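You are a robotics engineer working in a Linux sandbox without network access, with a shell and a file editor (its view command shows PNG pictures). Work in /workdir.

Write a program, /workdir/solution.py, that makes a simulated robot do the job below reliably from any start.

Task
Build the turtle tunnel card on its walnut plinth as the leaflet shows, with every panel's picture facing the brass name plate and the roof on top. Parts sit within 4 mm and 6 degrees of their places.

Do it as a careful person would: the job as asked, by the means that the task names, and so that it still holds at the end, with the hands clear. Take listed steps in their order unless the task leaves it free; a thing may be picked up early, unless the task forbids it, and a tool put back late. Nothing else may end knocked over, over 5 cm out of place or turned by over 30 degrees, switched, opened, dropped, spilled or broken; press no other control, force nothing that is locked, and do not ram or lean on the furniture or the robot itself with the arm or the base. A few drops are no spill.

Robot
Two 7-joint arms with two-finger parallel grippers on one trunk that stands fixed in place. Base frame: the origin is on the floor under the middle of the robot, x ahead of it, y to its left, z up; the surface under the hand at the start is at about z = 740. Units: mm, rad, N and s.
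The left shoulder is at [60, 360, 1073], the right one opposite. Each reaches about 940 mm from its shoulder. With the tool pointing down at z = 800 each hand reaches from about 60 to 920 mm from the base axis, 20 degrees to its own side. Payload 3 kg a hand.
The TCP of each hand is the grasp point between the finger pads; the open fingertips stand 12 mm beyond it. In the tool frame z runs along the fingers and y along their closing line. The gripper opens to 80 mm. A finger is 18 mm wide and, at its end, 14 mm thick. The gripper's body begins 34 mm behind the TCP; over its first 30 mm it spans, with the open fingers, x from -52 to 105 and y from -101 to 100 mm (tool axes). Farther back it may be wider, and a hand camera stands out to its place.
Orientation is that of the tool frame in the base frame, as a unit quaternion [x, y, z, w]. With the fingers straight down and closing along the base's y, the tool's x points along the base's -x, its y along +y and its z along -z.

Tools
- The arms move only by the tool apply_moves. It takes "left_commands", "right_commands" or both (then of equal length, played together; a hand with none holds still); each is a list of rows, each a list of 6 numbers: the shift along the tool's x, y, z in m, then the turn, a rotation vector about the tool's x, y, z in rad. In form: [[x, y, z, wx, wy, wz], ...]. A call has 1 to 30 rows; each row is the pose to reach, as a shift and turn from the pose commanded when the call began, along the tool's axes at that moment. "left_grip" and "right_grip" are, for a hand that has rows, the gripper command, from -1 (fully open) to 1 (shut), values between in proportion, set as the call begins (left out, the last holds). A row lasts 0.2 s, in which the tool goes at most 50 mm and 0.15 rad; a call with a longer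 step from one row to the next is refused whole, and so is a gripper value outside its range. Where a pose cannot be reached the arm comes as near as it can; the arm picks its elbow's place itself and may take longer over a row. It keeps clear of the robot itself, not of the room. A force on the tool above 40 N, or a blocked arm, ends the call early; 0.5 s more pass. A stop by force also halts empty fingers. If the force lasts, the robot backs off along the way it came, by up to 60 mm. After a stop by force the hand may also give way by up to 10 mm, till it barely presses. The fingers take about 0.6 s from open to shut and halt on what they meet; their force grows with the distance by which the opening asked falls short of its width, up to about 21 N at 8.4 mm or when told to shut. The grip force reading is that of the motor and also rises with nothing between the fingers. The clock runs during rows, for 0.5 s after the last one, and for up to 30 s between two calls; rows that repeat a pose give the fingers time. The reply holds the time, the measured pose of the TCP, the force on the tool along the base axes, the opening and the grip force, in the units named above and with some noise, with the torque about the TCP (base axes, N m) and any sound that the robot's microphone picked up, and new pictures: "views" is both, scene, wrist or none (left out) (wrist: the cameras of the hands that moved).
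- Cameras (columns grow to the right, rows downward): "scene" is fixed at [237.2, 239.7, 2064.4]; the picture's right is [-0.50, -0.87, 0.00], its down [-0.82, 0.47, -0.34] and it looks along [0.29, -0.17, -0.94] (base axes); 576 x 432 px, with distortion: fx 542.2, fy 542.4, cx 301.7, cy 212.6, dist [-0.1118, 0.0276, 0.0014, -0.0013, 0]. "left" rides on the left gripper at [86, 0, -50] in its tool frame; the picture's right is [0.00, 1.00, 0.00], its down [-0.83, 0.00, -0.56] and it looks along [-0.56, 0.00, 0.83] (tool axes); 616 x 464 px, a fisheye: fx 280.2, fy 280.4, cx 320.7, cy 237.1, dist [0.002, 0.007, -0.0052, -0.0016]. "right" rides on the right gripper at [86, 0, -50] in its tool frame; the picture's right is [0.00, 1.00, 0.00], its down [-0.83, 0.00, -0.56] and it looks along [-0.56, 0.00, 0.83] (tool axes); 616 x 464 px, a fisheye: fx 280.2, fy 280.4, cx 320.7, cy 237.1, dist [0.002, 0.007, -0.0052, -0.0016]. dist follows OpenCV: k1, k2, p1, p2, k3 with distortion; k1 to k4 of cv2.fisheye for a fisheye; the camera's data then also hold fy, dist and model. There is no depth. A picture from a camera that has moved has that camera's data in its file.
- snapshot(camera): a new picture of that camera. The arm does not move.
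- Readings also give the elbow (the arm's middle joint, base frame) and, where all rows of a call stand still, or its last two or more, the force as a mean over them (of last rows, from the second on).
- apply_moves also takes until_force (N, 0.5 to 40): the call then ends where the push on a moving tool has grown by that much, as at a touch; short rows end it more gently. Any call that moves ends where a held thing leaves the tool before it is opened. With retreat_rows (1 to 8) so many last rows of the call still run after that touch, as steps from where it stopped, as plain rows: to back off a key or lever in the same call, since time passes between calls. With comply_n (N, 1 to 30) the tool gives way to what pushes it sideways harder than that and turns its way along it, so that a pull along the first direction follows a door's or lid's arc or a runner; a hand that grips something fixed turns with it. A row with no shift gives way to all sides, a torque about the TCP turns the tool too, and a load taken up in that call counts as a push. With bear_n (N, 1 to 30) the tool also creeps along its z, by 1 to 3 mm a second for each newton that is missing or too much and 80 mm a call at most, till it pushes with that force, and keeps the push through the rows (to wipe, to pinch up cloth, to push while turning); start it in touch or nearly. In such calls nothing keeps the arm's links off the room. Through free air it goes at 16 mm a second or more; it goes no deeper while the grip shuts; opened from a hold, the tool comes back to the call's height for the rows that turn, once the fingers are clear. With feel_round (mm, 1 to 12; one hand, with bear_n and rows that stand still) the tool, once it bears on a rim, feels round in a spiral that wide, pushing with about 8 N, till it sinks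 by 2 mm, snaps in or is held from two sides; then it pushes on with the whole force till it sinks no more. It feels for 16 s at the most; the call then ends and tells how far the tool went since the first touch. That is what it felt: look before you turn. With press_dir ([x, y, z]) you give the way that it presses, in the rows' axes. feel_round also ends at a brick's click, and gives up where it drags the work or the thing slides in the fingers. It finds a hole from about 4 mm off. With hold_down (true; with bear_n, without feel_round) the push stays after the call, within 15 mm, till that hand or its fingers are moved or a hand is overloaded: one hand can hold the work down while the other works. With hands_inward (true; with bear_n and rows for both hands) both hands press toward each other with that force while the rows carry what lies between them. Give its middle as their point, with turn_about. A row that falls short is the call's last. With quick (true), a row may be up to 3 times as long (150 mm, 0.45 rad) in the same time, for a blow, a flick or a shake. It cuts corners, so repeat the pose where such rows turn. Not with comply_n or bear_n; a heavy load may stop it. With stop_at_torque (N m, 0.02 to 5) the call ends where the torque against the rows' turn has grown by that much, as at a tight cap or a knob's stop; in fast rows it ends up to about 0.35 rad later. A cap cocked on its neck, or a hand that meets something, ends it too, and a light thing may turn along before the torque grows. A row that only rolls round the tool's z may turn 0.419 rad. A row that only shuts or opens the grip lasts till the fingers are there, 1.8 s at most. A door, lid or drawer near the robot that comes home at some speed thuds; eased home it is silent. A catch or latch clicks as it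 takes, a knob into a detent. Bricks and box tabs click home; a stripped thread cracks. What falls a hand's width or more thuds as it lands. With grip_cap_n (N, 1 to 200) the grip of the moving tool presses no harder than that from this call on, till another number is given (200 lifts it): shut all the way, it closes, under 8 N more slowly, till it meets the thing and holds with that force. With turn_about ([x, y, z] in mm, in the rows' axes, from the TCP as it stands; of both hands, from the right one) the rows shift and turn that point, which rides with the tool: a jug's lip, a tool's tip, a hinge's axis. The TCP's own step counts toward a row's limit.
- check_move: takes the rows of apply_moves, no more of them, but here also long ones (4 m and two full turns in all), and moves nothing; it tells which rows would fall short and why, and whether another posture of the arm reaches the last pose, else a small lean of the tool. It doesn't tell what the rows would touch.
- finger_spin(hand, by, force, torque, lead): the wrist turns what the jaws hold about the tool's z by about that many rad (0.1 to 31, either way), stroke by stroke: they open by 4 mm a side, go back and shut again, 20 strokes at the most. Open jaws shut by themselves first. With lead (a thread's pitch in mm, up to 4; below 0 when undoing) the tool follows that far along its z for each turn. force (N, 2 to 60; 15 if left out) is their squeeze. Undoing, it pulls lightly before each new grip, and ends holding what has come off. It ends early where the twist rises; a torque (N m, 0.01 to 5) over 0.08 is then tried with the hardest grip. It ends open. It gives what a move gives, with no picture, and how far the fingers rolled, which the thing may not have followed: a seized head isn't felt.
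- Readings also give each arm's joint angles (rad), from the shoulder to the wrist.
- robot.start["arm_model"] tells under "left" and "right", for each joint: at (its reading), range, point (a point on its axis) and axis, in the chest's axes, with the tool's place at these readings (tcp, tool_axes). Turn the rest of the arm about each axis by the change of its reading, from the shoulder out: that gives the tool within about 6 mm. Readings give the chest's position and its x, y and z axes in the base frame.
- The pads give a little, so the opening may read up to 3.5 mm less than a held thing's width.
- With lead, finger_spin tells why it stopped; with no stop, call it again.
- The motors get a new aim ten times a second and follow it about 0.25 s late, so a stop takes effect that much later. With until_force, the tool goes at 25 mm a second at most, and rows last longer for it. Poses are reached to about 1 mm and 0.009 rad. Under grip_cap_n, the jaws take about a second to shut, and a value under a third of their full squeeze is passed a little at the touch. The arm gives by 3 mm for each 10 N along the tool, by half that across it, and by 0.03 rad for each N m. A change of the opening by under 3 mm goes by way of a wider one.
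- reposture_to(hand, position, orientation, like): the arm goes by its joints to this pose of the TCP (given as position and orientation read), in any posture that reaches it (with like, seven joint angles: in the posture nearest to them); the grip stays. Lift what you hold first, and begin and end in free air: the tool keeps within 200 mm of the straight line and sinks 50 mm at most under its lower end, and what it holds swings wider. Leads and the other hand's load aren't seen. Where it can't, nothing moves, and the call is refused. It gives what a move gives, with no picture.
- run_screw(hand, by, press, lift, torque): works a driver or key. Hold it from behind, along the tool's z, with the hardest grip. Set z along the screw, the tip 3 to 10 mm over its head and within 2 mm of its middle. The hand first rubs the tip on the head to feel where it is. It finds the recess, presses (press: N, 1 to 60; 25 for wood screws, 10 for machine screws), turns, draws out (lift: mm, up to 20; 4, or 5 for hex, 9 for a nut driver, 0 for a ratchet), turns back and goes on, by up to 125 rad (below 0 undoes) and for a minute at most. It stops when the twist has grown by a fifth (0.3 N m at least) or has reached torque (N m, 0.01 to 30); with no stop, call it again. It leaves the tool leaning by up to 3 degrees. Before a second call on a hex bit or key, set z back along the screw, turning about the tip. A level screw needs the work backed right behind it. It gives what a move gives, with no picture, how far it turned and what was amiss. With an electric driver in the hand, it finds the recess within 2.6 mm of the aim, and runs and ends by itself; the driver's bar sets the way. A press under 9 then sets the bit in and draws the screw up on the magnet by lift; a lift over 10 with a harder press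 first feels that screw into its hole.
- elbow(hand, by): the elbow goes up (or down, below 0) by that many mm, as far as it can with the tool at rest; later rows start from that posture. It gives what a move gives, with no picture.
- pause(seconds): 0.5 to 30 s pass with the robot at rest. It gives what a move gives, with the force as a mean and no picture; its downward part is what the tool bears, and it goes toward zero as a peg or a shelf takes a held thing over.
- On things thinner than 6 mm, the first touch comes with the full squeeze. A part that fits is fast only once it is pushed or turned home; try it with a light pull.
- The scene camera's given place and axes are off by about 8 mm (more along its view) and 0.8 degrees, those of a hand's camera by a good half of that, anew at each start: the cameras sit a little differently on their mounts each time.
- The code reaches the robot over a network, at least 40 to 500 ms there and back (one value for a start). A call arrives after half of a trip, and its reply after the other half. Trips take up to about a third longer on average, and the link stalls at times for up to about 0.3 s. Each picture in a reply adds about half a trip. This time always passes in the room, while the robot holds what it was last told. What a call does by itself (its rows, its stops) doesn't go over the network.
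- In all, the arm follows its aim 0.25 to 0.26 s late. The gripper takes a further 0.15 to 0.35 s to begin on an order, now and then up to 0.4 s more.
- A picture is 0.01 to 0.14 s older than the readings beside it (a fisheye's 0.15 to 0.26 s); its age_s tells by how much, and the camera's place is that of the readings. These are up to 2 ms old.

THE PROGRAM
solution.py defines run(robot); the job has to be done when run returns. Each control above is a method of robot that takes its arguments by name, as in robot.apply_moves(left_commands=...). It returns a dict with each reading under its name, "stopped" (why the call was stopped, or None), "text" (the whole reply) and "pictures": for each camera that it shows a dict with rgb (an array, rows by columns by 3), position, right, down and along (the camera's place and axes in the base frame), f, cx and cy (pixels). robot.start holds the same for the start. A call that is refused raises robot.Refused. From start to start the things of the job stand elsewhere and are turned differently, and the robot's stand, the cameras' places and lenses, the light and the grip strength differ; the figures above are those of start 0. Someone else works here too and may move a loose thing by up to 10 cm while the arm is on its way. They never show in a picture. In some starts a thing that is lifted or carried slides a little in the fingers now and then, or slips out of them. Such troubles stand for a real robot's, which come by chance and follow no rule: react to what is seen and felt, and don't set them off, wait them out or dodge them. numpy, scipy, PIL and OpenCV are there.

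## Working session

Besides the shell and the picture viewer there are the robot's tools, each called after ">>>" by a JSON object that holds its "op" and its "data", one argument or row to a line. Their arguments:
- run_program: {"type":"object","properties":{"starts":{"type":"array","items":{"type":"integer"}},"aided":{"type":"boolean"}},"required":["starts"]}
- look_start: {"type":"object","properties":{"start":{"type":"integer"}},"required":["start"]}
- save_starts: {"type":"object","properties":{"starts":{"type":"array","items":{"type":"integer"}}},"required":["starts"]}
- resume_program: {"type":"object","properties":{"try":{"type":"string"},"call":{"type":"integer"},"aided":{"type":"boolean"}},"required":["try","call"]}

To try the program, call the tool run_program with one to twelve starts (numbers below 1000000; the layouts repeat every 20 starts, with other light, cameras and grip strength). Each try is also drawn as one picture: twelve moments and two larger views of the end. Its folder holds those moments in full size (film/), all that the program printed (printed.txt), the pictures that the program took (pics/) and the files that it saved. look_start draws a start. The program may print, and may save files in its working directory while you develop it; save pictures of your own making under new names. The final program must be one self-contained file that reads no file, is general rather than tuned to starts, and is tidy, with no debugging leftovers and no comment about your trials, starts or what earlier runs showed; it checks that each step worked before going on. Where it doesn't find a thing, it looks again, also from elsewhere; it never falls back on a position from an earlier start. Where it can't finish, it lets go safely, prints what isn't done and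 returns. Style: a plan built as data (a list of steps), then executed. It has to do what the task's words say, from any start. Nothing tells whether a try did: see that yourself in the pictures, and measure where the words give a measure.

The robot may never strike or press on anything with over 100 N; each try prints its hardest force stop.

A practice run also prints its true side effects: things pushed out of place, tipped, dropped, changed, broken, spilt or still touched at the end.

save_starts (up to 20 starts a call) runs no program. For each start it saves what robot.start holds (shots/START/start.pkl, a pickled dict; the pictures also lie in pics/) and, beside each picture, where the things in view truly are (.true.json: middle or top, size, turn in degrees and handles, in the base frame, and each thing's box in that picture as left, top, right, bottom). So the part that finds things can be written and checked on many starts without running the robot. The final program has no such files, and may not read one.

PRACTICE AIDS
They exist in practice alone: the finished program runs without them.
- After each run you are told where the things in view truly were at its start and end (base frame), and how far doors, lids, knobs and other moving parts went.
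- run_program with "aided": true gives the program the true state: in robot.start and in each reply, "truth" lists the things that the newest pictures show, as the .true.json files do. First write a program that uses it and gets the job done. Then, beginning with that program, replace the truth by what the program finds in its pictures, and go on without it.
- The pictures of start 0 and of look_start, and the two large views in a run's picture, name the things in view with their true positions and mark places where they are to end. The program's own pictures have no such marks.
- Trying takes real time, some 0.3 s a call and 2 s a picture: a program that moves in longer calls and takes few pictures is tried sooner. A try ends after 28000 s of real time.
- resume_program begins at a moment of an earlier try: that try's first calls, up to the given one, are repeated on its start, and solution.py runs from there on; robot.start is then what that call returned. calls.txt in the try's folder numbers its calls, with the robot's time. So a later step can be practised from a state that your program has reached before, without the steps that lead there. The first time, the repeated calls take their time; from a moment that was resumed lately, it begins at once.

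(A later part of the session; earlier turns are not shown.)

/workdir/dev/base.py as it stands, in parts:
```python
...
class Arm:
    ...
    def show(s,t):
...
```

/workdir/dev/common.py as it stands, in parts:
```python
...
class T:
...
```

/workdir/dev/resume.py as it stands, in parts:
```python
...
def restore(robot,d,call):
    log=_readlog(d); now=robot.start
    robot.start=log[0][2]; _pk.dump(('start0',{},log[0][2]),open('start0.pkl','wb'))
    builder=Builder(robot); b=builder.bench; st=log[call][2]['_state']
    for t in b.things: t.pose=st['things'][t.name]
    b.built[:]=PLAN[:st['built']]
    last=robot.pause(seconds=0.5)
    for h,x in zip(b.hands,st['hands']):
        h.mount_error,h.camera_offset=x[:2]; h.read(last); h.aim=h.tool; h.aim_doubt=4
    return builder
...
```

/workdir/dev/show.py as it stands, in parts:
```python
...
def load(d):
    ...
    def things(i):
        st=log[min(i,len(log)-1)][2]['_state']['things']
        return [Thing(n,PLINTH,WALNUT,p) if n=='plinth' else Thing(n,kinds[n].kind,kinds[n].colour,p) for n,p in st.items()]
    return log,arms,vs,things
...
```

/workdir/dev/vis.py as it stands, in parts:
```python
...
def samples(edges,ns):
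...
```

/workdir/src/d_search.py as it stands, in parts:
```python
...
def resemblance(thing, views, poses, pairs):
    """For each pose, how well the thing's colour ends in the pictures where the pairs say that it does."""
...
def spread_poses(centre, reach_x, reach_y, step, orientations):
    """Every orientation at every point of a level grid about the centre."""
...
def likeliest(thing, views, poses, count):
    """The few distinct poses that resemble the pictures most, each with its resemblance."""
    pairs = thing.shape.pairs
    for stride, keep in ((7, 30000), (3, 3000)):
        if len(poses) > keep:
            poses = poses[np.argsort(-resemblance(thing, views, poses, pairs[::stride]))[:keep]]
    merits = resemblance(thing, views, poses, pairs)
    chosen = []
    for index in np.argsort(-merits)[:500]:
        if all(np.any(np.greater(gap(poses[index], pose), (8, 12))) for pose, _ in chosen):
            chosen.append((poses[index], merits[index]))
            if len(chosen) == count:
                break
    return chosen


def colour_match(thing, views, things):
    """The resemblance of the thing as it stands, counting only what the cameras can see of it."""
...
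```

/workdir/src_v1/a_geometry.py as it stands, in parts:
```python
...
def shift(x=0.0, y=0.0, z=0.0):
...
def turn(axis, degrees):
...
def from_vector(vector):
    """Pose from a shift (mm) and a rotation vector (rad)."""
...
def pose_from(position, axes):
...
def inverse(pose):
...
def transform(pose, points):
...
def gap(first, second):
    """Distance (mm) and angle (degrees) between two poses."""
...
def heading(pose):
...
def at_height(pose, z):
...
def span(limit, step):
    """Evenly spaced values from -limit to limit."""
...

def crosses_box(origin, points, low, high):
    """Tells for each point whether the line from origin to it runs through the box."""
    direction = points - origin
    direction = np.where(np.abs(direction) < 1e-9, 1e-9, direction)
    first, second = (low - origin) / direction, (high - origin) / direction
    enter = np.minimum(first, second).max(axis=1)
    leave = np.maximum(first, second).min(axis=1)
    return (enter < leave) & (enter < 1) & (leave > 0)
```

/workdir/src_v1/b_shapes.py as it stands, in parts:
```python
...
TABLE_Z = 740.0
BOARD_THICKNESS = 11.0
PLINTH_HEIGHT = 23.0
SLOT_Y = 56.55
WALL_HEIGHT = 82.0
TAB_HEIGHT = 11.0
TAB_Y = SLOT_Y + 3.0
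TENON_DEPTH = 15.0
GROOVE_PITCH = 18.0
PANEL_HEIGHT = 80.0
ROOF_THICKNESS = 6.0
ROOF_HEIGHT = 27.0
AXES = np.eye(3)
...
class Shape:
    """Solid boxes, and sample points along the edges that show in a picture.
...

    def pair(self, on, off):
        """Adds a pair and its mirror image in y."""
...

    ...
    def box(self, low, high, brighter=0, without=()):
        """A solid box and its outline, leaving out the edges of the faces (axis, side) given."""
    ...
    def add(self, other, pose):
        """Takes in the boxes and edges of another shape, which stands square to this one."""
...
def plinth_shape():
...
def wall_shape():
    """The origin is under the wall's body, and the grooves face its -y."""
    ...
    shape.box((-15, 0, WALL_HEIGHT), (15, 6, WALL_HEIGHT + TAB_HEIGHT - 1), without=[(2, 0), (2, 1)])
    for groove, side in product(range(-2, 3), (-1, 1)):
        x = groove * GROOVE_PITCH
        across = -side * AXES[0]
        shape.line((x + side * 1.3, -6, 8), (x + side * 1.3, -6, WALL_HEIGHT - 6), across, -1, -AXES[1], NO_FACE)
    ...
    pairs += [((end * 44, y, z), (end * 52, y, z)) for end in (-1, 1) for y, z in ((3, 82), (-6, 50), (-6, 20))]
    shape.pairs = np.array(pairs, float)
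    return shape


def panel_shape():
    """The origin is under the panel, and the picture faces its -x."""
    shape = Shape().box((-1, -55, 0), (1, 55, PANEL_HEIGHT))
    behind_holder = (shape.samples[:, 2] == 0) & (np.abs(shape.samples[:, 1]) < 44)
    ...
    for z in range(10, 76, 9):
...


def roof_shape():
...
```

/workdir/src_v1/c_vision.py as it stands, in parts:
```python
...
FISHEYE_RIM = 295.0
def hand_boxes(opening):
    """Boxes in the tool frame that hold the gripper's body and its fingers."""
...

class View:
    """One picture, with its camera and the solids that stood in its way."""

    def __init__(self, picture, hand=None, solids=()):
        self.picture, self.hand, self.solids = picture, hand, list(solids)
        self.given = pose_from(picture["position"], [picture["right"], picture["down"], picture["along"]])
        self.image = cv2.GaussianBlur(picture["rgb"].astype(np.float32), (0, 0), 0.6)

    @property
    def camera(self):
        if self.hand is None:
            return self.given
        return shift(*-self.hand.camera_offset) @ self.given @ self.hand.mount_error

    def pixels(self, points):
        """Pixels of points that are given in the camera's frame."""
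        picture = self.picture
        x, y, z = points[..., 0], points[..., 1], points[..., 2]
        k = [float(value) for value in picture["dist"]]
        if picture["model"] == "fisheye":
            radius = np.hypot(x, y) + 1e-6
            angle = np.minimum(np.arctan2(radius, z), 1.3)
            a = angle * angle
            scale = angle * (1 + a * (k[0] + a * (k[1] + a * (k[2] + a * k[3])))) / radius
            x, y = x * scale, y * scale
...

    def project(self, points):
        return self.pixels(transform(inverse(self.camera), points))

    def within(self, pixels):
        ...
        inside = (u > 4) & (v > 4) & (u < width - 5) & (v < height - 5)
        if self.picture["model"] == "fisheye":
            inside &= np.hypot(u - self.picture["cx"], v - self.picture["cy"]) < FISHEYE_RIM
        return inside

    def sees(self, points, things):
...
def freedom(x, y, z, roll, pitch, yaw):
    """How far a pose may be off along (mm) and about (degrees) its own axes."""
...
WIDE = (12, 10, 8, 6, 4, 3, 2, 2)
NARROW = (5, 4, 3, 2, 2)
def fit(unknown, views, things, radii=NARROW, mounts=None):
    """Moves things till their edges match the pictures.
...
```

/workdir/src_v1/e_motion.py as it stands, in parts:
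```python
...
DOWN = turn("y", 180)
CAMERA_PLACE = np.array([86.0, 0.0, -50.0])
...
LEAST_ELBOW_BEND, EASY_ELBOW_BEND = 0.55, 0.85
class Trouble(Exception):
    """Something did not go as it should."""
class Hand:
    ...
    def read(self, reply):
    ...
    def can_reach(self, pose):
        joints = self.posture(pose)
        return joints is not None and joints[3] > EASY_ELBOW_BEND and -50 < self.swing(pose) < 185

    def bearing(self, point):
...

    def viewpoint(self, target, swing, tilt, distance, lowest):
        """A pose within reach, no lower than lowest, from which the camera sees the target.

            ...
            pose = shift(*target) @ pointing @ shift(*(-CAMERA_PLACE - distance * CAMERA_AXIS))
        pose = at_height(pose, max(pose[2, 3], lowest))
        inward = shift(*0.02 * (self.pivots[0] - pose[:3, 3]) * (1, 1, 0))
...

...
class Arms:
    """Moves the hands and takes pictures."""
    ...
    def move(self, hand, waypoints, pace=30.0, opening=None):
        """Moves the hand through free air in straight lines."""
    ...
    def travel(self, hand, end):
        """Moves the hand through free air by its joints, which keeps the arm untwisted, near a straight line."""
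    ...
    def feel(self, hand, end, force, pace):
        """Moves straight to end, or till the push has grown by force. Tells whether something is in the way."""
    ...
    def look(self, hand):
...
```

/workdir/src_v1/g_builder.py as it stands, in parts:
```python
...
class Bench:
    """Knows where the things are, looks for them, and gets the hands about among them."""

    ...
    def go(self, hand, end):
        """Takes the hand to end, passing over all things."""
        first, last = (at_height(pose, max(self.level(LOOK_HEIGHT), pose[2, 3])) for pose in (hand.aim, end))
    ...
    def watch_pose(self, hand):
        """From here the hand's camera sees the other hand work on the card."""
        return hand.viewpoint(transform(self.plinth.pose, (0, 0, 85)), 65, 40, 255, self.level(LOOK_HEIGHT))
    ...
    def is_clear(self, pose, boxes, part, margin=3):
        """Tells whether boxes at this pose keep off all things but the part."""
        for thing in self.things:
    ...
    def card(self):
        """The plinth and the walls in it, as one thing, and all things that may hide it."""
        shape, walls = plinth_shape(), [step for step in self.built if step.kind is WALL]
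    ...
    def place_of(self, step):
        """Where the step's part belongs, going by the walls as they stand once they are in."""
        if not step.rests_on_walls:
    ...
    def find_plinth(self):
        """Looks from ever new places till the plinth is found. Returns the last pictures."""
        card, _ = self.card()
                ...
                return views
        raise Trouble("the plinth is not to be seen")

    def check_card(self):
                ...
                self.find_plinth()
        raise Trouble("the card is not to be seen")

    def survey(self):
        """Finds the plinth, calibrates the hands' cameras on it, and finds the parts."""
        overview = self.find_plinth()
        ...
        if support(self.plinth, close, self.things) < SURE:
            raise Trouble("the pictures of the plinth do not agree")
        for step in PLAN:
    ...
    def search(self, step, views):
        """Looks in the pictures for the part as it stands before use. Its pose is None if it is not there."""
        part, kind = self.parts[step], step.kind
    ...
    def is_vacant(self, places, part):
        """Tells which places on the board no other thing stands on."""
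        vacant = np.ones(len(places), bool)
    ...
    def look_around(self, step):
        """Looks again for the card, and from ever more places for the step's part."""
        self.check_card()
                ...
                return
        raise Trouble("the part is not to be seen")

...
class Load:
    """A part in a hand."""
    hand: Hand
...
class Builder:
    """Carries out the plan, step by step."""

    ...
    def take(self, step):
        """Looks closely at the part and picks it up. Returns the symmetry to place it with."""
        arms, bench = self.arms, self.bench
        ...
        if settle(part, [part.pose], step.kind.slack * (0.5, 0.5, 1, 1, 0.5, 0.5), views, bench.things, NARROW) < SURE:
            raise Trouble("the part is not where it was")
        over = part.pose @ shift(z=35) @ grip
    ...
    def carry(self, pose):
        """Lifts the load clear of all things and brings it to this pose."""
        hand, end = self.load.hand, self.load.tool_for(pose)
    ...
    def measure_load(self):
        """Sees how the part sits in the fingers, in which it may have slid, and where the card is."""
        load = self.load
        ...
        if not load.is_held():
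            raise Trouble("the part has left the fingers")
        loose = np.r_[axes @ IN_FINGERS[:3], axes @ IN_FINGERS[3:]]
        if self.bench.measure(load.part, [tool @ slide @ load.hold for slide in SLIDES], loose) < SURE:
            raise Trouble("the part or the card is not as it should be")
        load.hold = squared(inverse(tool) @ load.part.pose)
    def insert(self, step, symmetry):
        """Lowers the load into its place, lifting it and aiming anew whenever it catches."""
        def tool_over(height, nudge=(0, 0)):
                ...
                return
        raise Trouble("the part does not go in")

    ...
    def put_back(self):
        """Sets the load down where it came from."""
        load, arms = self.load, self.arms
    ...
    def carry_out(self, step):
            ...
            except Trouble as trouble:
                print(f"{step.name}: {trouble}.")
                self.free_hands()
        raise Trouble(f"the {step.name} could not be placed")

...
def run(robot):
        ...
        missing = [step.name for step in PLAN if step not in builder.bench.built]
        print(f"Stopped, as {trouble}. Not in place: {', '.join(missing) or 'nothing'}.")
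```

View /tmp/m.png

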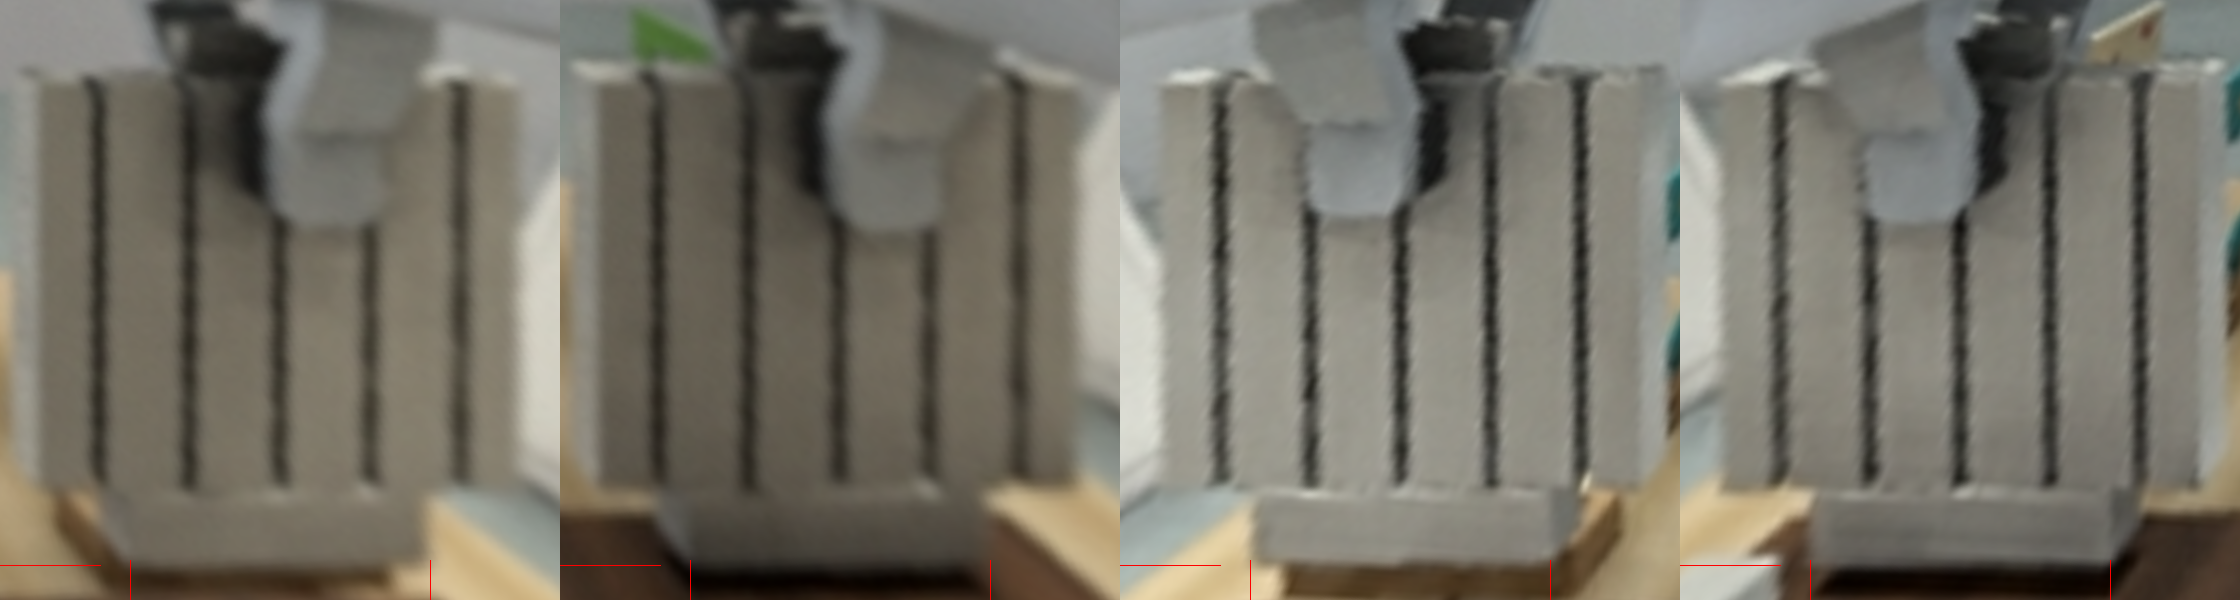

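```bash
cd /workdir; python - <<'E'
p='src/b_shapes.py'; s=open(p).read()
s=s.replace('''    for groove, side in product(range(-2, 3), (-1, 1)):
        x = groove * GROOVE_PITCH
''','''    shape.boxes.append(np.array([(-TENON_WIDTH / 2, -6, -TENON_DEPTH), (TENON_WIDTH / 2, 6, 0)]))
    for groove, side in product(range(-2, 3), (-1, 1)):
        x = groove * GROOVE_PITCH
''')
s=s.replace('''TENON_DEPTH = 15.0
''','''TENON_DEPTH = 15.0
TENON_WIDTH = 60.0
''')
s=s.replace('''    shape.pairs = np.array(pairs, float)
''','''    pairs += [((x, 0, WALL_HEIGHT - 5), (x, 0, WALL_HEIGHT + 8)) for x in (-42, -28, 28, 42)]
    pairs += [((end * 24, 0, -9), (end * 37, 0, -9)) for end in (-1, 1)]
    shape.pairs = np.array(pairs, float)
''')
s=s.replace('''    def pair(self, on, off):''','''    @property
    def centre(self):
        return self.boxes[0].mean(axis=0)

    def pair(self, on, off):''')
open(p,'w').write(s)

p='src/a_geometry.py'; s=open(p).read()
s=s.replace('''def crosses_box(''','''def lowest(pose, boxes):
    """Height of the lowest corner of boxes at this pose."""
    return transform(pose, [corner for box in boxes for corner in product(*box.T)])[:, 2].min()


def crosses_box(''')
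open(p,'w').write(s)

p='src/c_vision.py'; s=open(p).read()
i=s.index('class View:'); j=s.index('    def project(')
s=s[:i]+'''class View:
    """One picture from a hand's camera, with the hands that stood in its way."""

    def __init__(self, picture, hand, solids):
        self.picture, self.hand, self.solids = picture, hand, solids
        self.given = pose_from(picture["position"], [picture["right"], picture["down"], picture["along"]])
        self.image = cv2.GaussianBlur(picture["rgb"].astype(np.float32), (0, 0), 0.6)

    @property
    def camera(self):
        return shift(*-self.hand.camera_offset) @ self.given @ self.hand.mount_error

    def pixels(self, points):
        """Pixels of points that are given in the camera's frame."""
        picture = self.picture
        x, y, z = points[..., 0], points[..., 1], points[..., 2]
        k = [float(value) for value in picture["dist"]]
        radius = np.hypot(x, y) + 1e-6
        angle = np.minimum(np.arctan2(radius, z), 1.3)
        a = angle * angle
        scale = angle * (1 + a * (k[0] + a * (k[1] + a * (k[2] + a * k[3])))) / radius
        return np.stack([picture["cx"] + picture["f"] * x * scale, picture["cy"] + picture["fy"] * y * scale], axis=-1)

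'''+s[j:]
s=s.replace('''        if self.picture["model"] == "fisheye":
            inside &= np.hypot(u - self.picture["cx"], v - self.picture["cy"]) < FISHEYE_RIM
        return inside
''','''        return inside & (np.hypot(u - self.picture["cx"], v - self.picture["cy"]) < FISHEYE_RIM)
''')
open(p,'w').write(s)

p='src/e_motion.py'; s=open(p).read()
s=s.replace('def viewpoint(self, target, swing, tilt, distance, lowest):','def viewpoint(self, target, swing, tilt, distance, floor):').replace('no lower than lowest','no lower than floor').replace('max(pose[2, 3], lowest)','max(pose[2, 3], floor)')
s=s.replace('''        return joints is not None and joints[3] > EASY_ELBOW_BEND and -50 < self.swing(pose) < 185
''','''        return joints is not None and joints[3] > EASY_ELBOW_BEND
''')
open(p,'w').write(s)
E
cat > src/f_plan.py <<'E'


# ------------------------------------------------------------------ the plan

@dataclass(frozen=True, eq=False)
class Grip:
    """One way to hold a part, in that part's frame."""
    pose: np.ndarray            # of the tool
    width: float
    play: float                 # how much wider than that the fingers come
    way: tuple = (0, 0, 1)      # the side that they come from
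    spare: float = 0.0          # by how much the ground may stop them short

    def tool(self, part_pose, distance=0.0):
        return part_pose @ shift(*np.multiply(distance, self.way)) @ self.pose


@dataclass(frozen=True, eq=False)
class Kind:
    """How one kind of part stands before use, how it may lie after a fall, and how it is gripped and joined."""
    shape: Shape
    rest_height: float          # of its origin over the board
    stances: list               # the orientations that it may have there
    search_area: tuple          # how far about the plinth it is looked for
    search_step: float
    slack: np.ndarray           # how far a fit may move it from a guess
    falls: list = ()            # the orientations that it may have after a fall
    grips: list = ()            # with which it can be put in its place, the best first
    entry: float = 0.0          # height over its place at which it starts to engage
    hover: float = 0.0          # height over its place at which it clears the card
    symmetries: tuple = (np.eye(4),)


@dataclass(frozen=True, eq=False)
class Step:
    """Puts one part in its place, which is given in the plinth's frame."""
    name: str
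    kind: Kind
    colours: tuple              # of the part's front and back
    place: np.ndarray
    flat_grips: list = ()       # with which the part can be picked up where it lies flat


def top_grips(poses, width, plays):
    return [Grip(pose @ turn("z", half), width, play) for play in plays for pose in poses for half in (0, 180)]


def flat_grips(spots, width, play, facing=0):
    """Grips at these spots from either flat side, the hand leaning to the part's foot to leave its top free."""
    return [Grip(shift(*spot) @ turn("z", yaw) @ shift(x=-4) @ turn("y", 90 - lean), width, play,
                 tuple(-turn("z", yaw)[:3, 0]), spare=9)
            for lean in (6, 15, 25, 40) for spot in spots for yaw in (facing, facing + 180)]


def bar_grips(width, height, sides=(1, -1)):
    """Grips on the upright bars beside a panel's window."""
    return flat_grips([(0, side * (PANEL_WIDTH - width) / 2, height) for side in sides], width, 8)


def toppled(axis):
    pitches = [0] + [side * pitch for pitch in (15, 30, 50, 68, 80, 90, 100, 112) for side in (1, -1)]
    return [turn("z", yaw) @ turn(axis, pitch) for yaw in span(45, 7.5) for pitch in pitches]


ACROSS = turn("z", 90) @ DOWN
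PLINTH = Kind(
    plinth_shape(), rest_height=PLINTH_HEIGHT, stances=[turn("z", yaw) for yaw in span(45, 5)],
    search_area=(240, 400), search_step=5.0, slack=freedom(10, 10, 10, 0.01, 0.01, 5))
WALL = Kind(
    wall_shape(), rest_height=TENON_DEPTH, stances=[turn("z", 0), turn("z", 180)],
    search_area=(130, 130), search_step=2.5, slack=freedom(4, 4, 1, 1, 1, 4), falls=toppled("x"),
    grips=top_grips([shift(z=WALL_HEIGHT - 12) @ turn("y", -lean) @ DOWN for lean in (0, 10)], 12, [24]),
    entry=TENON_DEPTH, hover=40)
PANEL = Kind(
    panel_shape(), rest_height=0, stances=[turn("y", lean) for lean in (-4, 0, 4)],
    search_area=(150, 330), search_step=3.0, slack=freedom(4, 4, 0.2, 0.1, 3, 3), falls=toppled("y"),
    grips=top_grips([shift(0, side * offset, PANEL_HEIGHT - 4.5) @ turn("x", -side * lean) @ ACROSS
                     for offset, lean in ((0, 0), (0, 8), (12, 14), (25, 20), (30, 25)) for side in (1, -1)],
                    2, [22, 4]),
    entry=WALL_HEIGHT - 1, hover=108)
ROOF = Kind(
    roof_shape(), rest_height=-4, stances=[turn("z", yaw) for yaw in range(0, 180, 6)],
    search_area=(300, 450), search_step=6.0, slack=freedom(6, 6, 5, 6, 6, 5),
    falls=[turn("z", yaw) @ turn(axis, pitch) for yaw in range(0, 180, 10) for axis in "xy" for pitch in span(45, 15)],
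    grips=top_grips([shift(z=20.5) @ turn("x", lean) @ ACROSS for lean in (0, 8, -8, 14, -14)], 13, [26])
    + top_grips([shift(z=20.5) @ DOWN], 48, [26]),
    entry=TAB_HEIGHT, hover=35, symmetries=(turn("z", 0), turn("z", 180)))
WALNUT, IVORY, WHITE = (118, 84, 66), (175, 163, 140), (200, 195, 178)
TENON_GRIPS = flat_grips([(0, 0, -10)], TENON_WIDTH, 16, facing=90)

PLAN = [
    Step("left wall", WALL, (IVORY, IVORY), shift(y=SLOT_Y), TENON_GRIPS),
    Step("right wall", WALL, (IVORY, IVORY), shift(y=-SLOT_Y) @ turn("z", 180), TENON_GRIPS),
    Step("blue bubble panel", PANEL, ((46, 61, 99), WHITE), shift(2 * GROOVE_PITCH, 0, 1)),
    Step("teal wave panel", PANEL, ((54, 112, 105), WHITE), shift(GROOVE_PITCH, 0, 1), bar_grips(15, 42)),
    Step("green turtle panel", PANEL, ((83, 117, 54), WHITE), shift(0, 0, 1), bar_grips(13, 56, sides=[1])),
    Step("pink coral panel", PANEL, ((159, 92, 94), WHITE), shift(-GROOVE_PITCH, 0, 1), bar_grips(12, 58)),
    Step("cream window panel", PANEL, ((154, 142, 110), WHITE), shift(-2 * GROOVE_PITCH, 0, 1), bar_grips(11, 43)),
    Step("roof", ROOF, (WALNUT, WALNUT), shift(z=WALL_HEIGHT)),
]
E
python - <<'E'
p='/workdir/src/b_shapes.py'; s=open(p).read()
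s=s.replace('PANEL_HEIGHT = 80.0\n','PANEL_WIDTH = 110.0\nPANEL_HEIGHT = 80.0\n').replace('Shape().box((-1, -55, 0), (1, 55, PANEL_HEIGHT))','Shape().box((-1, -PANEL_WIDTH / 2, 0), (1, PANEL_WIDTH / 2, PANEL_HEIGHT))')
open(p,'w').write(s)
E
cat > src/g_bench.py <<'E'


# ------------------------------------------------------------------ the workbench as the robot knows it

SURE, CERTAIN, SAME_COLOUR = 0.6, 0.8, 0.28
LOOK_HEIGHT = 135.0
GRIPPER_BODY = np.array([(-52, -101, -260), (105, 101, -34)], float)
ON_BOARD = freedom(1.5, 1.5, 0.01, 0.01, 0.01, 1)
IN_SLOT = freedom(0.7, 0.4, 0.1, 0.2, 0.1, 0.4)
IN_PLACE = freedom(1, 1, 1, 1, 1, 1)
ANYHOW = freedom(5, 5, 5, 5, 5, 5)
UNKNOWN_MOUNT = freedom(5, 5, 8, 0.8, 0.8, 0.8)
KNOWN_MOUNT = freedom(0.7, 0.7, 1, 0.2, 0.2, 0.2)
LOOKS = ((-20, 0), (40, -18), (90, 0), (150, 0))
# Heights over the plinth on which a fallen part may rest: table, board, holder, plinth, walls, tabs.
FLOORS = (-PLINTH_HEIGHT - BOARD_THICKNESS, -PLINTH_HEIGHT, -11, 0, WALL_HEIGHT, WALL_HEIGHT + TAB_HEIGHT)


@dataclass(eq=False)
class Thing:
    shape: Shape
    colours: tuple
    pose: np.ndarray = None
    slack: np.ndarray = None    # how far a closer look may move it
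    home: np.ndarray = None     # where it last stood fit to be taken by its top

    @property
    def centre(self):
        return transform(self.pose, self.shape.centre)


def level(height):
    """The z of this height over the plinth."""
    return TABLE_Z + BOARD_THICKNESS + PLINTH_HEIGHT + height


class Bench:
    """Knows where the things are, looks for them, and gets the hands about among them."""

    def __init__(self, arms):
        self.arms, self.hands = arms, arms.hands
        self.plinth = Thing(PLINTH.shape, (WALNUT, WALNUT))
        self.parts = {step: Thing(step.kind.shape, step.colours) for step in PLAN}
        self.things = [self.plinth, *self.parts.values()]
        self.built = []

    # ---- getting about

    def go(self, hand, end):
        """Takes the hand to end, passing over all things."""
        first, last = (at_height(pose, max(level(LOOK_HEIGHT), pose[2, 3])) for pose in (hand.aim, end))
        if first[2, 3] > hand.aim[2, 3] + 2:
            self.arms.move(hand, [first])
        if max(gap(hand.aim, last)) > 2:
            self.arms.travel(hand, last)
        if last[2, 3] > end[2, 3] + 2:
            self.arms.move(hand, [end])

    def park(self, hand):
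        self.go(hand, shift(480, self.plinth.pose[1, 3] + hand.sign * 370, level(245)) @ DOWN)

    def park_both(self):
        for hand in sorted(self.hands, key=lambda hand: hand.tool[2, 3]):
            self.park(hand)

    def look_from(self, hand, target, swing, tilt, distance):
        self.go(hand, hand.viewpoint(target, swing, tilt, distance, level(LOOK_HEIGHT)))
        return self.arms.look(hand)

    def watch_pose(self, hand):
        """From here the hand's camera sees the other hand work on the card."""
        return hand.viewpoint(transform(self.plinth.pose, (0, 0, 85)), 65, 40, 255, level(LOOK_HEIGHT))

    def is_watching(self, hand):
        return gap(hand.aim, self.watch_pose(hand))[0] < 20

    def watch(self, hand):
        if not self.is_watching(hand):
            self.arms.grip(hand, 80)
            self.go(hand, self.watch_pose(hand))

    def sideways(self, hand, point):
        """How far this point lies from the card toward the hand's own side."""
        return hand.sign * (point[1] - self.plinth.pose[1, 3])

    def nearest_hands(self, point):
        return sorted(self.hands, key=lambda hand: -self.sideways(hand, point))

    def is_clear(self, pose, boxes, part, margin=3):
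        """Tells whether boxes at this pose keep off all things but the part."""
        for thing in self.things:
            if thing is not part and thing.pose is not None:
                points = transform(inverse(pose) @ thing.pose, thing.shape.samples[:, :3])
                if any(np.all((points > low - margin) & (points < high + margin), axis=1).any() for low, high in boxes):
                    return False
        return True

    # ---- the card

    def set_plinth(self, pose):
        self.plinth.pose = pose
        for step in self.built:
            self.parts[step].pose = pose @ step.place

    def card(self):
        """The plinth and the walls in it, as one thing, and all things that may hide it."""
        shape, walls = plinth_shape(), [step for step in self.built if step.kind is WALL]
        for step in walls:
            shape.add(step.kind.shape, step.place)
        card = Thing(shape, self.plinth.colours, self.plinth.pose)
        return card, [card] + [part for step, part in self.parts.items() if step not in walls]

    def place_of(self, step):
        """Where the step's part belongs, going by the walls as they stand once they are in."""
        if step.kind is WALL:
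            return self.plinth.pose @ step.place
        x = step.place[0, 3]
        left, right = (transform(inverse(self.plinth.pose) @ self.parts[wall].pose, (side * x, 0, WALL_HEIGHT))
                       for wall, side in zip(PLAN, (1, -1)))
        middle, across = (left + right) / 2, left - right
        yaw = np.degrees(np.arctan2(-across[0], across[1]))
        return self.plinth.pose @ shift(middle[0], middle[1], step.place[2, 3]) @ turn("z", yaw)

    def measure(self, part, guesses, loose, views):
        """Fits the part and the card together to the pictures. Tells whether these bear that out."""
        walls = [self.parts[step] for step in self.built if step.kind is WALL]
        unknown = {self.plinth: ON_BOARD, part: loose, **dict.fromkeys(walls, IN_SLOT)}
        plinth, mounts, results = self.plinth.pose, [hand.mount_error for hand in self.hands], []
        for guess in guesses:
            self.set_plinth(plinth)
            part.pose = guess
            fit(unknown, views, self.things, NARROW, dict.fromkeys(self.hands, KNOWN_MOUNT))
            card, things = self.card()
            backing = support(part, views, things), support(card, views, things)
            results.append((backing, [thing.pose for thing in unknown]))
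            for hand, mount in zip(self.hands, mounts):
                hand.mount_error = mount
            if backing[0] > CERTAIN:
                break
        backing, poses = max(results, key=lambda result: result[0])
        for thing, pose in zip(unknown, poses):
            thing.pose = pose
        if min(backing) < SURE:
            self.set_plinth(plinth)
        return min(backing) >= SURE

    def is_in_place(self, step):
        place = self.plinth.pose @ step.place
        gaps = [gap(self.parts[step].pose, place @ symmetry) for symmetry in step.kind.symmetries]
        return any(distance < 3 and angle < 4 for distance, angle in gaps)

    def shows_in_place(self, step, views):
        """Tells whether the pictures show the step's part in its place."""
        part = self.parts[step]
        return (self.measure(part, [self.place_of(step)], IN_PLACE, views) and self.is_in_place(step)
                and colour_match(part, views, self.things) > SAME_COLOUR)

    # ---- finding things

    def find_plinth(self):
        """Looks from ever new places till the plinth is found. Returns the last pictures."""
        card, _ = self.card()
        poses = spread_poses(shift(660, 0, level(0)), *PLINTH.search_area, PLINTH.search_step, PLINTH.stances)
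        for x, y in ((540, 230), (620, 150), (460, 150)):
            for hand in sorted(self.hands, key=lambda hand: hand.sign * hand.tool[1, 3]):
                self.go(hand, shift(x, hand.sign * y, level(275)) @ DOWN)
            views, results = self.arms.look_both(), []
            for view in views:
                results.append((settle(card, likeliest(card, [view], poses, 3), PLINTH.slack, [view], [card]), card.pose))
            backing, pose = max(results, key=lambda result: result[0])
            if backing > SURE:
                self.set_plinth(pose)
                return views
        raise Trouble("the plinth is not to be seen")

    def check_card(self):
        """Looks whether the card has moved, and finds it again if it has. Returns the pictures."""
        for attempt in range(2):
            views = []
            for hand in self.hands:
                self.park(self.arms.other(hand))
                views.append(self.look_from(hand, self.plinth.pose[:3, 3], 40, 15, 230))
            card, things = self.card()
            poses = spread_poses(card.pose, 120, 120, 3, [turn("z", yaw) for yaw in span(30, 3)])
            guesses = [card.pose] + likeliest(card, views, poses, 4)
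            if settle(card, guesses, freedom(6, 6, 0.01, 0.01, 0.01, 4), views, things) > SURE:
                self.set_plinth(at_height(card.pose, self.plinth.pose[2, 3]))
                return views
            if not attempt:
                self.find_plinth()
        raise Trouble("the card is not to be seen")

    def survey(self):
        """Finds the plinth, calibrates the hands' cameras on it, and finds the parts."""
        overview = self.find_plinth()
        close, wide, centre = [], list(overview), self.plinth.pose[:3, 3]
        for hand in self.hands:
            self.park(self.arms.other(hand))
            offsets = []
            for swing, tilt in ((-35, 0), (30, 28), (60, -15), (125, 0)):
                close.append(self.look_from(hand, centre, swing, tilt, 200))
                offsets.append(close[-1].given[:3, 3] - transform(hand.tool, CAMERA_PLACE))
            hand.camera_offset = np.mean(offsets, axis=0)
            for swing, tilt, distance in ((40, 0, 300), (0, 15, 260)):
                wide.append(self.look_from(hand, centre + (0, hand.sign * 230, 0), swing, tilt, distance))
        mounts = dict.fromkeys(self.hands, UNKNOWN_MOUNT)
        fit({self.plinth: PLINTH.slack}, close, self.things, (24, 20, 16, 14) + WIDE, mounts)
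        fit({self.plinth: PLINTH.slack}, close + wide, self.things, NARROW, mounts)
        if support(self.plinth, close, self.things) < SURE:
            raise Trouble("the pictures of the plinth do not agree")
        for step in PLAN:
            self.find_standing(step, overview + close[0:2] + close[4:6] if step.kind is WALL else wide)

    def recognise(self, part, guesses, slack, views):
        """Fits the part from these guesses. Tells whether it is there; if not, its pose is None."""
        part.slack = slack
        if settle(part, guesses, slack, views, self.things) < SURE or colour_match(part, views, self.things) < SAME_COLOUR:
            part.pose = None
        return part.pose is not None

    def find_standing(self, step, views):
        """Looks in the pictures for the part as it stands before use."""
        part, kind = self.parts[step], step.kind
        centre = shift(0, 200 * np.sign(step.place[1, 3]), kind.rest_height - PLINTH_HEIGHT)
        poses = spread_poses(self.plinth.pose @ centre, *kind.search_area, kind.search_step, kind.stances)
        guesses = likeliest(part, views, poses[self.is_vacant(poses[:, :3, 3], part)], 3)
        if self.recognise(part, guesses, kind.slack, views) and not self.is_vacant(part.pose[None, :3, 3], part):
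            part.pose = None
        return part.pose is not None

    def is_vacant(self, places, part):
        """Tells which places on the board no other thing stands on."""
        vacant = np.ones(len(places), bool)
        for thing in self.things:
            if thing is not part and thing.pose is not None:
                low, high = thing.shape.boxes[0]
                local = transform(inverse(thing.pose), places)
                vacant &= np.any((local < low - 12)[:, :2] | (local > high + 12)[:, :2], axis=1)
        return vacant

    def find_fallen(self, step, views, spot):
        """Looks in the pictures for the part as it may lie near this spot."""
        part, guesses = self.parts[step], []
        falls = [fall @ shift(*-part.shape.centre) for fall in step.kind.falls]
        stances = [shift(z=-lowest(fall, part.shape.boxes)) @ fall for fall in falls]
        for floor in FLOORS:
            centre = shift(*spot[:2], level(floor)) @ turn("z", heading(self.plinth.pose @ step.place))
            guesses += likeliest(part, views, spread_poses(centre, 110, 110, 5, stances), 2)
        return self.recognise(part, guesses, ANYHOW, views)

    def look_around(self, step):
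        """Looks again for the card, and from ever more places for the step's part."""
        part = self.parts[step]
        spots = [] if part.pose is None else [np.r_[part.centre[:2], level(0)]]
        part.pose = None
        if self.shows_in_place(step, self.check_card()):
            return
        part.pose = None
        for spot in spots + list(transform(self.plinth.pose, [(-20, 220, 0), (-20, -220, 0), (0, 0, 0)])):
            hand, other = self.nearest_hands(spot)
            self.park(other)
            views = [self.look_from(hand, spot, swing, tilt, 240) for swing, tilt in LOOKS]
            if self.find_standing(step, views) or self.find_fallen(step, views, spot):
                return
        raise Trouble("the part is not to be seen")
E
rm src/g_builder.py
cat > src/h_builder.py <<'E'


# ------------------------------------------------------------------ building

TRIES = 4
IN_FINGERS = freedom(4, 0.05, 4, 0.05, 4, 0.05)
SLIDES = [shift(z=depth) @ turn("y", angle) for angle in (0, -7, 7, -14, 14) for depth in (0, 4, 8, 12)]
NUDGES = [(0, 0), (0, 0), (0, 0.9), (0, -0.9), (0.9, 0), (-0.9, 0), (0, 1.8), (0, -1.8)]


@dataclass
class Load:
    """A part in a hand."""
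    hand: Hand
    part: Thing
    grip: Grip
    width: float                # as the fingers read it
    origin: np.ndarray          # where the part can be set down again
    hold: np.ndarray = None     # the part's pose in the tool frame

    def is_held(self):
        return self.hand.opening > 0.6

    def tool_for(self, pose):
        return pose @ inverse(self.hold)

    def note_hold(self):
        """Takes the hold from the part's pose, as the pads make it: they centre it and turn it flat against them."""
        hold = inverse(self.hand.tool) @ self.part.pose
        twist = np.cross((hold @ self.grip.pose)[:3, 1], AXES[1])
        hold = from_vector(np.r_[0, 0, 0, twist]) @ hold
        self.hold = shift(y=-(hold @ self.grip.pose)[1, 3]) @ hold


class Builder:
    """Carries out the plan, step by step."""

    def __init__(self, robot):
        self.arms = Arms(robot)
        self.bench = Bench(self.arms)
        self.load = None

    # ---- choosing grips

    def can_take(self, hand, part, grip):
        tool = grip.tool(part.pose)
        return (lowest(tool, [GRIPPER_BODY]) > level(-PLINTH_HEIGHT) and tool[2, 2] < -0.6
                and self.bench.is_clear(tool, [GRIPPER_BODY], part)
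                and self.bench.is_clear(tool, hand_boxes(grip.width + grip.play), part, margin=-1)
                and hand.can_reach(tool) and hand.can_reach(at_height(tool, level(LOOK_HEIGHT + 30))))

    def can_place(self, hand, step, grip, symmetry):
        tool = grip.tool(self.bench.place_of(step) @ symmetry)
        return (-50 < hand.swing(tool) < 135 and self.bench.is_clear(tool, [GRIPPER_BODY], self.bench.parts[step])
                and hand.can_reach(tool) and hand.can_reach(shift(z=step.kind.hover) @ tool))

    def top_grip(self, step, hands):
        """(hand, grip, symmetry) that serves both where the part is and at its place, or None."""
        part = self.bench.parts[step]
        for hand, grip, symmetry in product(hands, step.kind.grips, step.kind.symmetries):
            if (-50 < hand.swing(grip.tool(part.pose)) < 185 and self.can_take(hand, part, grip)
                    and self.can_place(hand, step, grip, symmetry)):
                return hand, grip, symmetry
        return None

    def flat_grip(self, step, hands):
        """(hand, grip) that picks up the part where it lies."""
        for hand, grip in product(hands, step.flat_grips):
            if self.can_take(hand, self.bench.parts[step], grip):
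                return hand, grip
        raise Trouble("no grip gets at the part")

    # ---- picking up

    def grasp(self, hand, part, grip, origin):
        """Brings the open fingers from 35 mm off to the part and shuts them on it."""
        arms, start, goal = self.arms, hand.aim, grip.tool(part.pose)
        if not arms.feel(hand, goal, 6, 4) or gap(hand.tool, goal)[0] < grip.spare:
            arms.grip(hand, 0)
            if max(0.5, grip.width - 3.5) < hand.opening < grip.width + 2:
                self.load = Load(hand, part, grip, hand.opening, origin)
                self.load.note_hold()
                return
            arms.grip(hand, max(hand.opening + 3.6, grip.width + grip.play))
        arms.move(hand, [start], pace=8)
        raise Trouble("the fingers did not get hold of the part")

    def take(self, hand, part, grip):
        """Looks closely at the part and picks it up."""
        arms, bench, other = self.arms, self.bench, self.arms.other(hand)
        has_room = bench.sideways(hand, part.centre) > 100
        if not (has_room and bench.is_watching(other)):
            bench.park(other)
        views = [bench.look_from(hand, part.centre, 35, 10, 200)]
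        if has_room:
            bench.watch(other)
        high = max(grip.tool(part.pose, 35)[2, 3], level(LOOK_HEIGHT))
        bench.go(hand, shift(-45, hand.sign * 25) @ at_height(grip.tool(part.pose, 35), high))
        arms.grip(hand, grip.width + grip.play)
        views.append(arms.look(hand))
        if settle(part, [part.pose], part.slack * (0.5, 0.5, 1, 1, 0.5, 0.5), views, bench.things, NARROW) < SURE:
            raise Trouble("the part is not where it was")
        over = grip.tool(part.pose, 35)
        arms.move(hand, [at_height(over, high), over])
        self.grasp(hand, part, grip, part.pose)
        arms.move(hand, [grip.tool(part.pose, 25)], pace=8)

    def hand_over(self, step):
        """Holds the load upright for the other hand, which takes it by the top. Returns the symmetry to place it with."""
        arms, bench, given = self.arms, self.bench, self.load
        giver, taker, part = given.hand, arms.other(given.hand), given.part
        bench.park(taker)
        bench.go(giver, shift(480, giver.sign * 20, level(190)) @ turn("z", -giver.sign * 100) @ turn("y", -85) @ DOWN)
        guesses = [giver.tool @ slide @ given.hold for slide in SLIDES]
        if not given.is_held() or settle(part, guesses, ANYHOW, [arms.look(giver)], bench.things) < SURE:
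            raise Trouble("the part is not in the fingers as it should be")
        choice = self.top_grip(step, [taker])
        if choice is None:
            raise Trouble("the other hand cannot take the part over")
        _, grip, symmetry = choice
        bench.go(taker, grip.tool(part.pose, 90))
        arms.move(taker, [grip.tool(part.pose, 35)], opening=grip.width + grip.play)
        self.grasp(taker, part, grip, part.home)
        arms.grip(giver, given.grip.width + given.grip.play)
        arms.move(giver, [giver.aim @ shift(z=-60)], pace=10)
        bench.park(giver)
        bench.go(taker, self.load.tool_for(bench.place_of(step) @ shift(z=130) @ symmetry))
        return symmetry

    def pick_up(self, step):
        """Gets the part into a hand that holds it by the top. Returns the symmetry to place it with."""
        part = self.bench.parts[step]
        hands = self.bench.nearest_hands(part.centre)
        choice = self.top_grip(step, hands)
        if choice is None:
            hand, grip = self.flat_grip(step, hands)
            self.take(hand, part, grip)
            return self.hand_over(step)
        hand, grip, symmetry = choice
        self.take(hand, part, grip)
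        part.home = part.pose
        return symmetry

    # ---- putting down

    def carry(self, pose):
        """Lifts the load clear of all things and brings it to this pose."""
        hand, end = self.load.hand, self.load.tool_for(pose)
        high = max(end[2, 3], hand.aim[2, 3], level(LOOK_HEIGHT))
        self.arms.move(hand, [at_height(hand.aim, high), at_height(end, high), end])

    def measure_load(self):
        """Sees how the part sits in the fingers, in which it may have slid, and where the card is."""
        load = self.load
        if not load.is_held():
            raise Trouble("the part has left the fingers")
        axes = np.abs(load.hold[:3, :3].T)
        loose = np.r_[axes @ IN_FINGERS[:3], axes @ IN_FINGERS[3:]]
        guesses = [load.hand.tool @ slide @ load.hold for slide in SLIDES]
        if not self.bench.measure(load.part, guesses, loose, self.arms.look_both()):
            raise Trouble("the part or the card is not as it should be")
        load.note_hold()

    def insert(self, step, symmetry):
        """Lowers the load into its place, lifting it and aiming anew whenever it catches."""
        def tool_over(height, nudge=(0, 0)):
            return self.load.tool_for(self.bench.place_of(step) @ shift(*nudge, height) @ symmetry)

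        arms, hand, entry = self.arms, self.load.hand, step.kind.entry
        self.carry(self.bench.place_of(step) @ shift(z=step.kind.hover) @ symmetry)
        self.bench.watch(arms.other(hand))
        self.measure_load()
        for nudge in NUDGES:
            arms.move(hand, [tool_over(entry + 6)], pace=10)
            self.measure_load()
            arms.move(hand, [tool_over(entry + 2.5, nudge)])
            stages = ((entry - 5, nudge), 5, 1), ((min(entry - 6, 6),), 6, 4), ((-2,), 4, 1.5)
            for goal, force, pace in stages:
                if arms.feel(hand, tool_over(*goal), force, pace):
                    break
            if not self.load.is_held():
                raise Trouble("the part has left the fingers")
            if hand.tool[2, 3] - tool_over(0)[2, 3] < 2.5:
                return
        raise Trouble("the part does not go in")

    def release(self):
        """Opens the fingers just enough, draws them straight up, and steps back to see the part."""
        hand, width = self.load.hand, self.load.width
        self.load = None
        self.arms.grip(hand, width + 3.6)
        self.arms.move(hand, [shift(z=30) @ hand.aim], pace=8)
        above = at_height(hand.aim, max(hand.aim[2, 3], level(LOOK_HEIGHT + 20)))
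        self.arms.move(hand, [above, shift(x=-40) @ above], opening=max(40, width + 10))

    def put_back(self):
        """Sets the load down where it came from."""
        load, arms = self.load, self.arms
        self.bench.park(arms.other(load.hand))
        over, high = shift(z=50) @ load.tool_for(load.origin), level(LOOK_HEIGHT + 70)
        arms.move(load.hand, [at_height(load.hand.aim, high)], pace=8)
        arms.travel(load.hand, at_height(over, high))
        arms.move(load.hand, [over, load.tool_for(load.origin @ shift(*np.multiply(20, load.grip.way)))])
        arms.feel(load.hand, shift(z=-1) @ load.tool_for(load.origin), 4, 2)

    def free_hands(self):
        """Leaves both hands empty, open and away from the work."""
        load = self.load
        if load is not None:
            try:
                if load.is_held():
                    self.put_back()
            except Trouble as trouble:
                print(f"While putting a part back: {trouble}.")
            load.part.pose = load.hand.tool @ load.hold
            self.release()
        self.bench.park_both()
        for hand in self.arms.hands:
            self.arms.grip(hand, 80)

    # ---- the plan

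    def join(self, step):
        self.insert(step, self.pick_up(step))
        self.release()
        if not self.bench.shows_in_place(step, self.arms.look_both()):
            raise Trouble("the part does not show in its place")

    def carry_out(self, step):
        bench = self.bench
        for attempt in range(TRIES):
            try:
                if attempt or bench.parts[step].pose is None:
                    bench.look_around(step)
                if not bench.is_in_place(step):
                    self.join(step)
                bench.built.append(step)
                return
            except Trouble as trouble:
                print(f"{step.name}: {trouble}.")
                self.free_hands()
        raise Trouble(f"the {step.name} could not be placed")

    def build(self, plan):
        self.bench.survey()
        for step in plan:
            self.carry_out(step)
        self.bench.park_both()


def run(robot):
    builder = Builder(robot)
    try:
        builder.build(PLAN)
    except Trouble as trouble:
        missing = [step.name for step in PLAN if step not in builder.bench.built]
        print(f"Stopped, as {trouble}. Not in place: {', '.join(missing) or 'nothing'}.")
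E
python - <<'E'
p='/workdir/src/d_search.py'; s=open(p).read()
s=s.replace('"""The few distinct poses that resemble the pictures most, each with its resemblance."""','"""The few distinct poses that resemble the pictures most."""')
s=s.replace('for pose, _ in chosen):\n            chosen.append((poses[index], merits[index]))','for pose in chosen):\n            chosen.append(poses[index])')
open(p,'w').write(s)
p='/workdir/src/e_motion.py'; s=open(p).read()
s+='''
    def look_both(self):
        return [self.look(hand) for hand in self.hands]
'''
open(p,'w').write(s)
E
cat > dev/rec.py <<'E'


# ---- development recorder
import pickle as _pk, time as _tm, os as _os, warnings as _wn
_wn.simplefilter('ignore')
_B=[None]; _R=[None]; _BU=[None]
def _pv(T): return np.r_[T[:3,3],Rotation.from_matrix(T[:3,:3]).as_euler('xyz',degrees=True)]
def _nm(t): return getattr(t,'name','card')
def _rel(t):
    if t.pose is None: return None
    p=_B[0].plinth
    return _pv(t.pose if t is p or p.pose is None or _nm(t)=='card' else inverse(p.pose)@t.pose)
class _Rec:
    def __init__(s,robot):
        s._r=robot; s.start=robot.start; s.Refused=robot.Refused; s._f=open('log.pkl','wb'); _pk.dump(('start',{},robot.start),s._f); s.last=robot.start; s.n=0; s.t=0
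    def __getattr__(s,name):
        def call(**kw):
            try: r=getattr(s._r,name)(**kw)
            except s.Refused as e:
                print(f'   [{s.n}] TROUBLE refused',name,kw.get('hand'),str(e)[:200]); raise
            s.n+=1
            b=_B[0]
            r['_state']=dict(things={t.name:t.pose for t in b.things},hands=[(h.mount_error,h.camera_offset,h.aim) for h in b.hands],built=len(b.built),homes={t.name:t.home for t in b.things}) if b else None
            _pk.dump((name,kw,r),s._f); s._f.flush(); s.last=r; s.t=r.get('t',s.t)
            sd='left' if 'left_commands' in kw or kw.get('hand')=='left' else 'right'
            if 'until_force' in kw or 'bear_n' in kw or (r.get('stopped')) or kw.get(sd+'_grip')==1:
                print(f'   [{s.n} t={s.t}] {sd} at',np.array(r[sd+'_position']),'F',np.array(r[sd+'_contact_force']),'w',r[sd+'_gripper_width'],'STOP '+r['stopped'][:90] if r.get('stopped') else '')
            for l in r.get('text','').split('\n'):
                if any(w in l for w in ('sound','heard','thud','click','out of reach','would meet')): print(f'   [{s.n}] NOTE:',l[:200])
            return r
        return call
def _truth(t):
    w=_nm(t).split()[-1 if 'wall' in _nm(t) else 0]
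    return [(x['centre'],x['yaw'],x['tilt']) for x in _R[0].last.get('truth',[]) if w in x['name']]
_settle=settle
def settle(thing,guesses,loose,views,things,*a,**k):
    b=_settle(thing,guesses,loose,views,things,*a,**k)
    print(f'   [{_R[0].n}] settle {_nm(thing)[:10]:10s}',_rel(thing),f'sup {b:.2f} col {colour_match(thing,views,things):.2f}','moved',np.array(gap(guesses[0],thing.pose)),*(('c',thing.centre,_truth(thing)) if loose[2]>=5 and loose[0]<=5 else ()))
    return b
_meas=Bench.measure; _sup=support; _sups=[]
def support(*a):
    v=_sup(*a); _sups.append(v); return v
def _m(s,part,guesses,loose,views):
    p0=guesses[0]; _sups.clear(); b=_meas(s,part,guesses,loose,views)
    best=max(zip(_sups[0::2],_sups[1::2]))
    print(f'   [{_R[0].n}] measure {part.name[:10]:10s}',_rel(part),f'sup {min(best):.2f}','moved',np.array(gap(p0,part.pose)),f'col {colour_match(part,views,s.things):.2f}','plinth',_pv(s.plinth.pose)[[0,1,5]]); return b
Bench.measure=_m
_binit=Bench.__init__
def _init(s,*a):
    _binit(s,*a); _B[0]=s; s.plinth.name='plinth'
    for st,p in s.parts.items(): p.name=st.name
Bench.__init__=_init
_take=Builder.take
def _t(s,hand,part,grip):
    print(f'== {part.name} [{_R[0].n} t={_R[0].t} cpu={_tm.process_time():.0f}]',hand.side,_pv(grip.pose),grip.play); return _take(s,hand,part,grip)
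Builder.take=_t
_tinit=Trouble.__init__
def _ti(s,*a): print(f'   [{_R[0].n}] TROUBLE',*a); Exception.__init__(s,*a)
Trouble.__init__=_ti
_run=run
def run(robot):
    np.set_printoptions(suppress=True,linewidth=170,precision=2)
    _R[0]=_Rec(robot)
    import sys,io
    out=sys.stdout; f=open('trace.txt','w'); sys.stdout=f
    try: _run(_R[0])
    except Exception as e:
        import traceback; print(traceback.format_exc()); print('Stopped CRASH',repr(e)[:100])
    finally:
        sys.stdout=out; f.close()
        for l in open('trace.txt'):
            if 'TROUBLE' in l or l.startswith('Stopped') or l.startswith('SAY'): print(l.strip()[:170 if l.startswith('SAY') else 90])
E
python - <<'E'
p='/workdir/dev/resume.py'; s=open(p).read()
s=s.replace("    for t in b.things: t.pose=st['things'][t.name]\n","""    for t in b.things: t.pose=st['things'][t.name]
    for step,t in b.parts.items():
        t.slack=step.kind.slack; t.home=next((r['_state']['things'][t.name] for n,k,r in log[33:] if r['_state']['things'][t.name] is not None),None)
""")
open(p,'w').write(s)
p='/workdir/dev/show.py'; s=open(p).read()
s=s.replace("        return [Thing(n,PLINTH,WALNUT,p) if n=='plinth' else Thing(n,kinds[n].kind,kinds[n].colour,p) for n,p in st.items()]","""        out=[Thing(PLINTH.shape,(WALNUT,WALNUT),p) if n=='plinth' else Thing(kinds[n].kind.shape,kinds[n].colours,p) for n,p in st.items()]
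        for t,n in zip(out,st): t.name=n
        return out""")
open(p,'w').write(s)
E
cat > dev/x20.py <<'E'
def _run(robot):
    B=restore(robot,'015_start14',182); b=B.bench
    B.carry_out.__func__
    step=PLAN[4]; b.look_around(step); B.join(step); b.built.append(step); print('SAY done',_R[0].n)
E
cat src/*.py dev/rec.py dev/resume.py dev/x20.py > solution.py; python -c "import solution"; python -m pyflakes solution.py | head
```

```text
python3.13: No module named pyflakes
```

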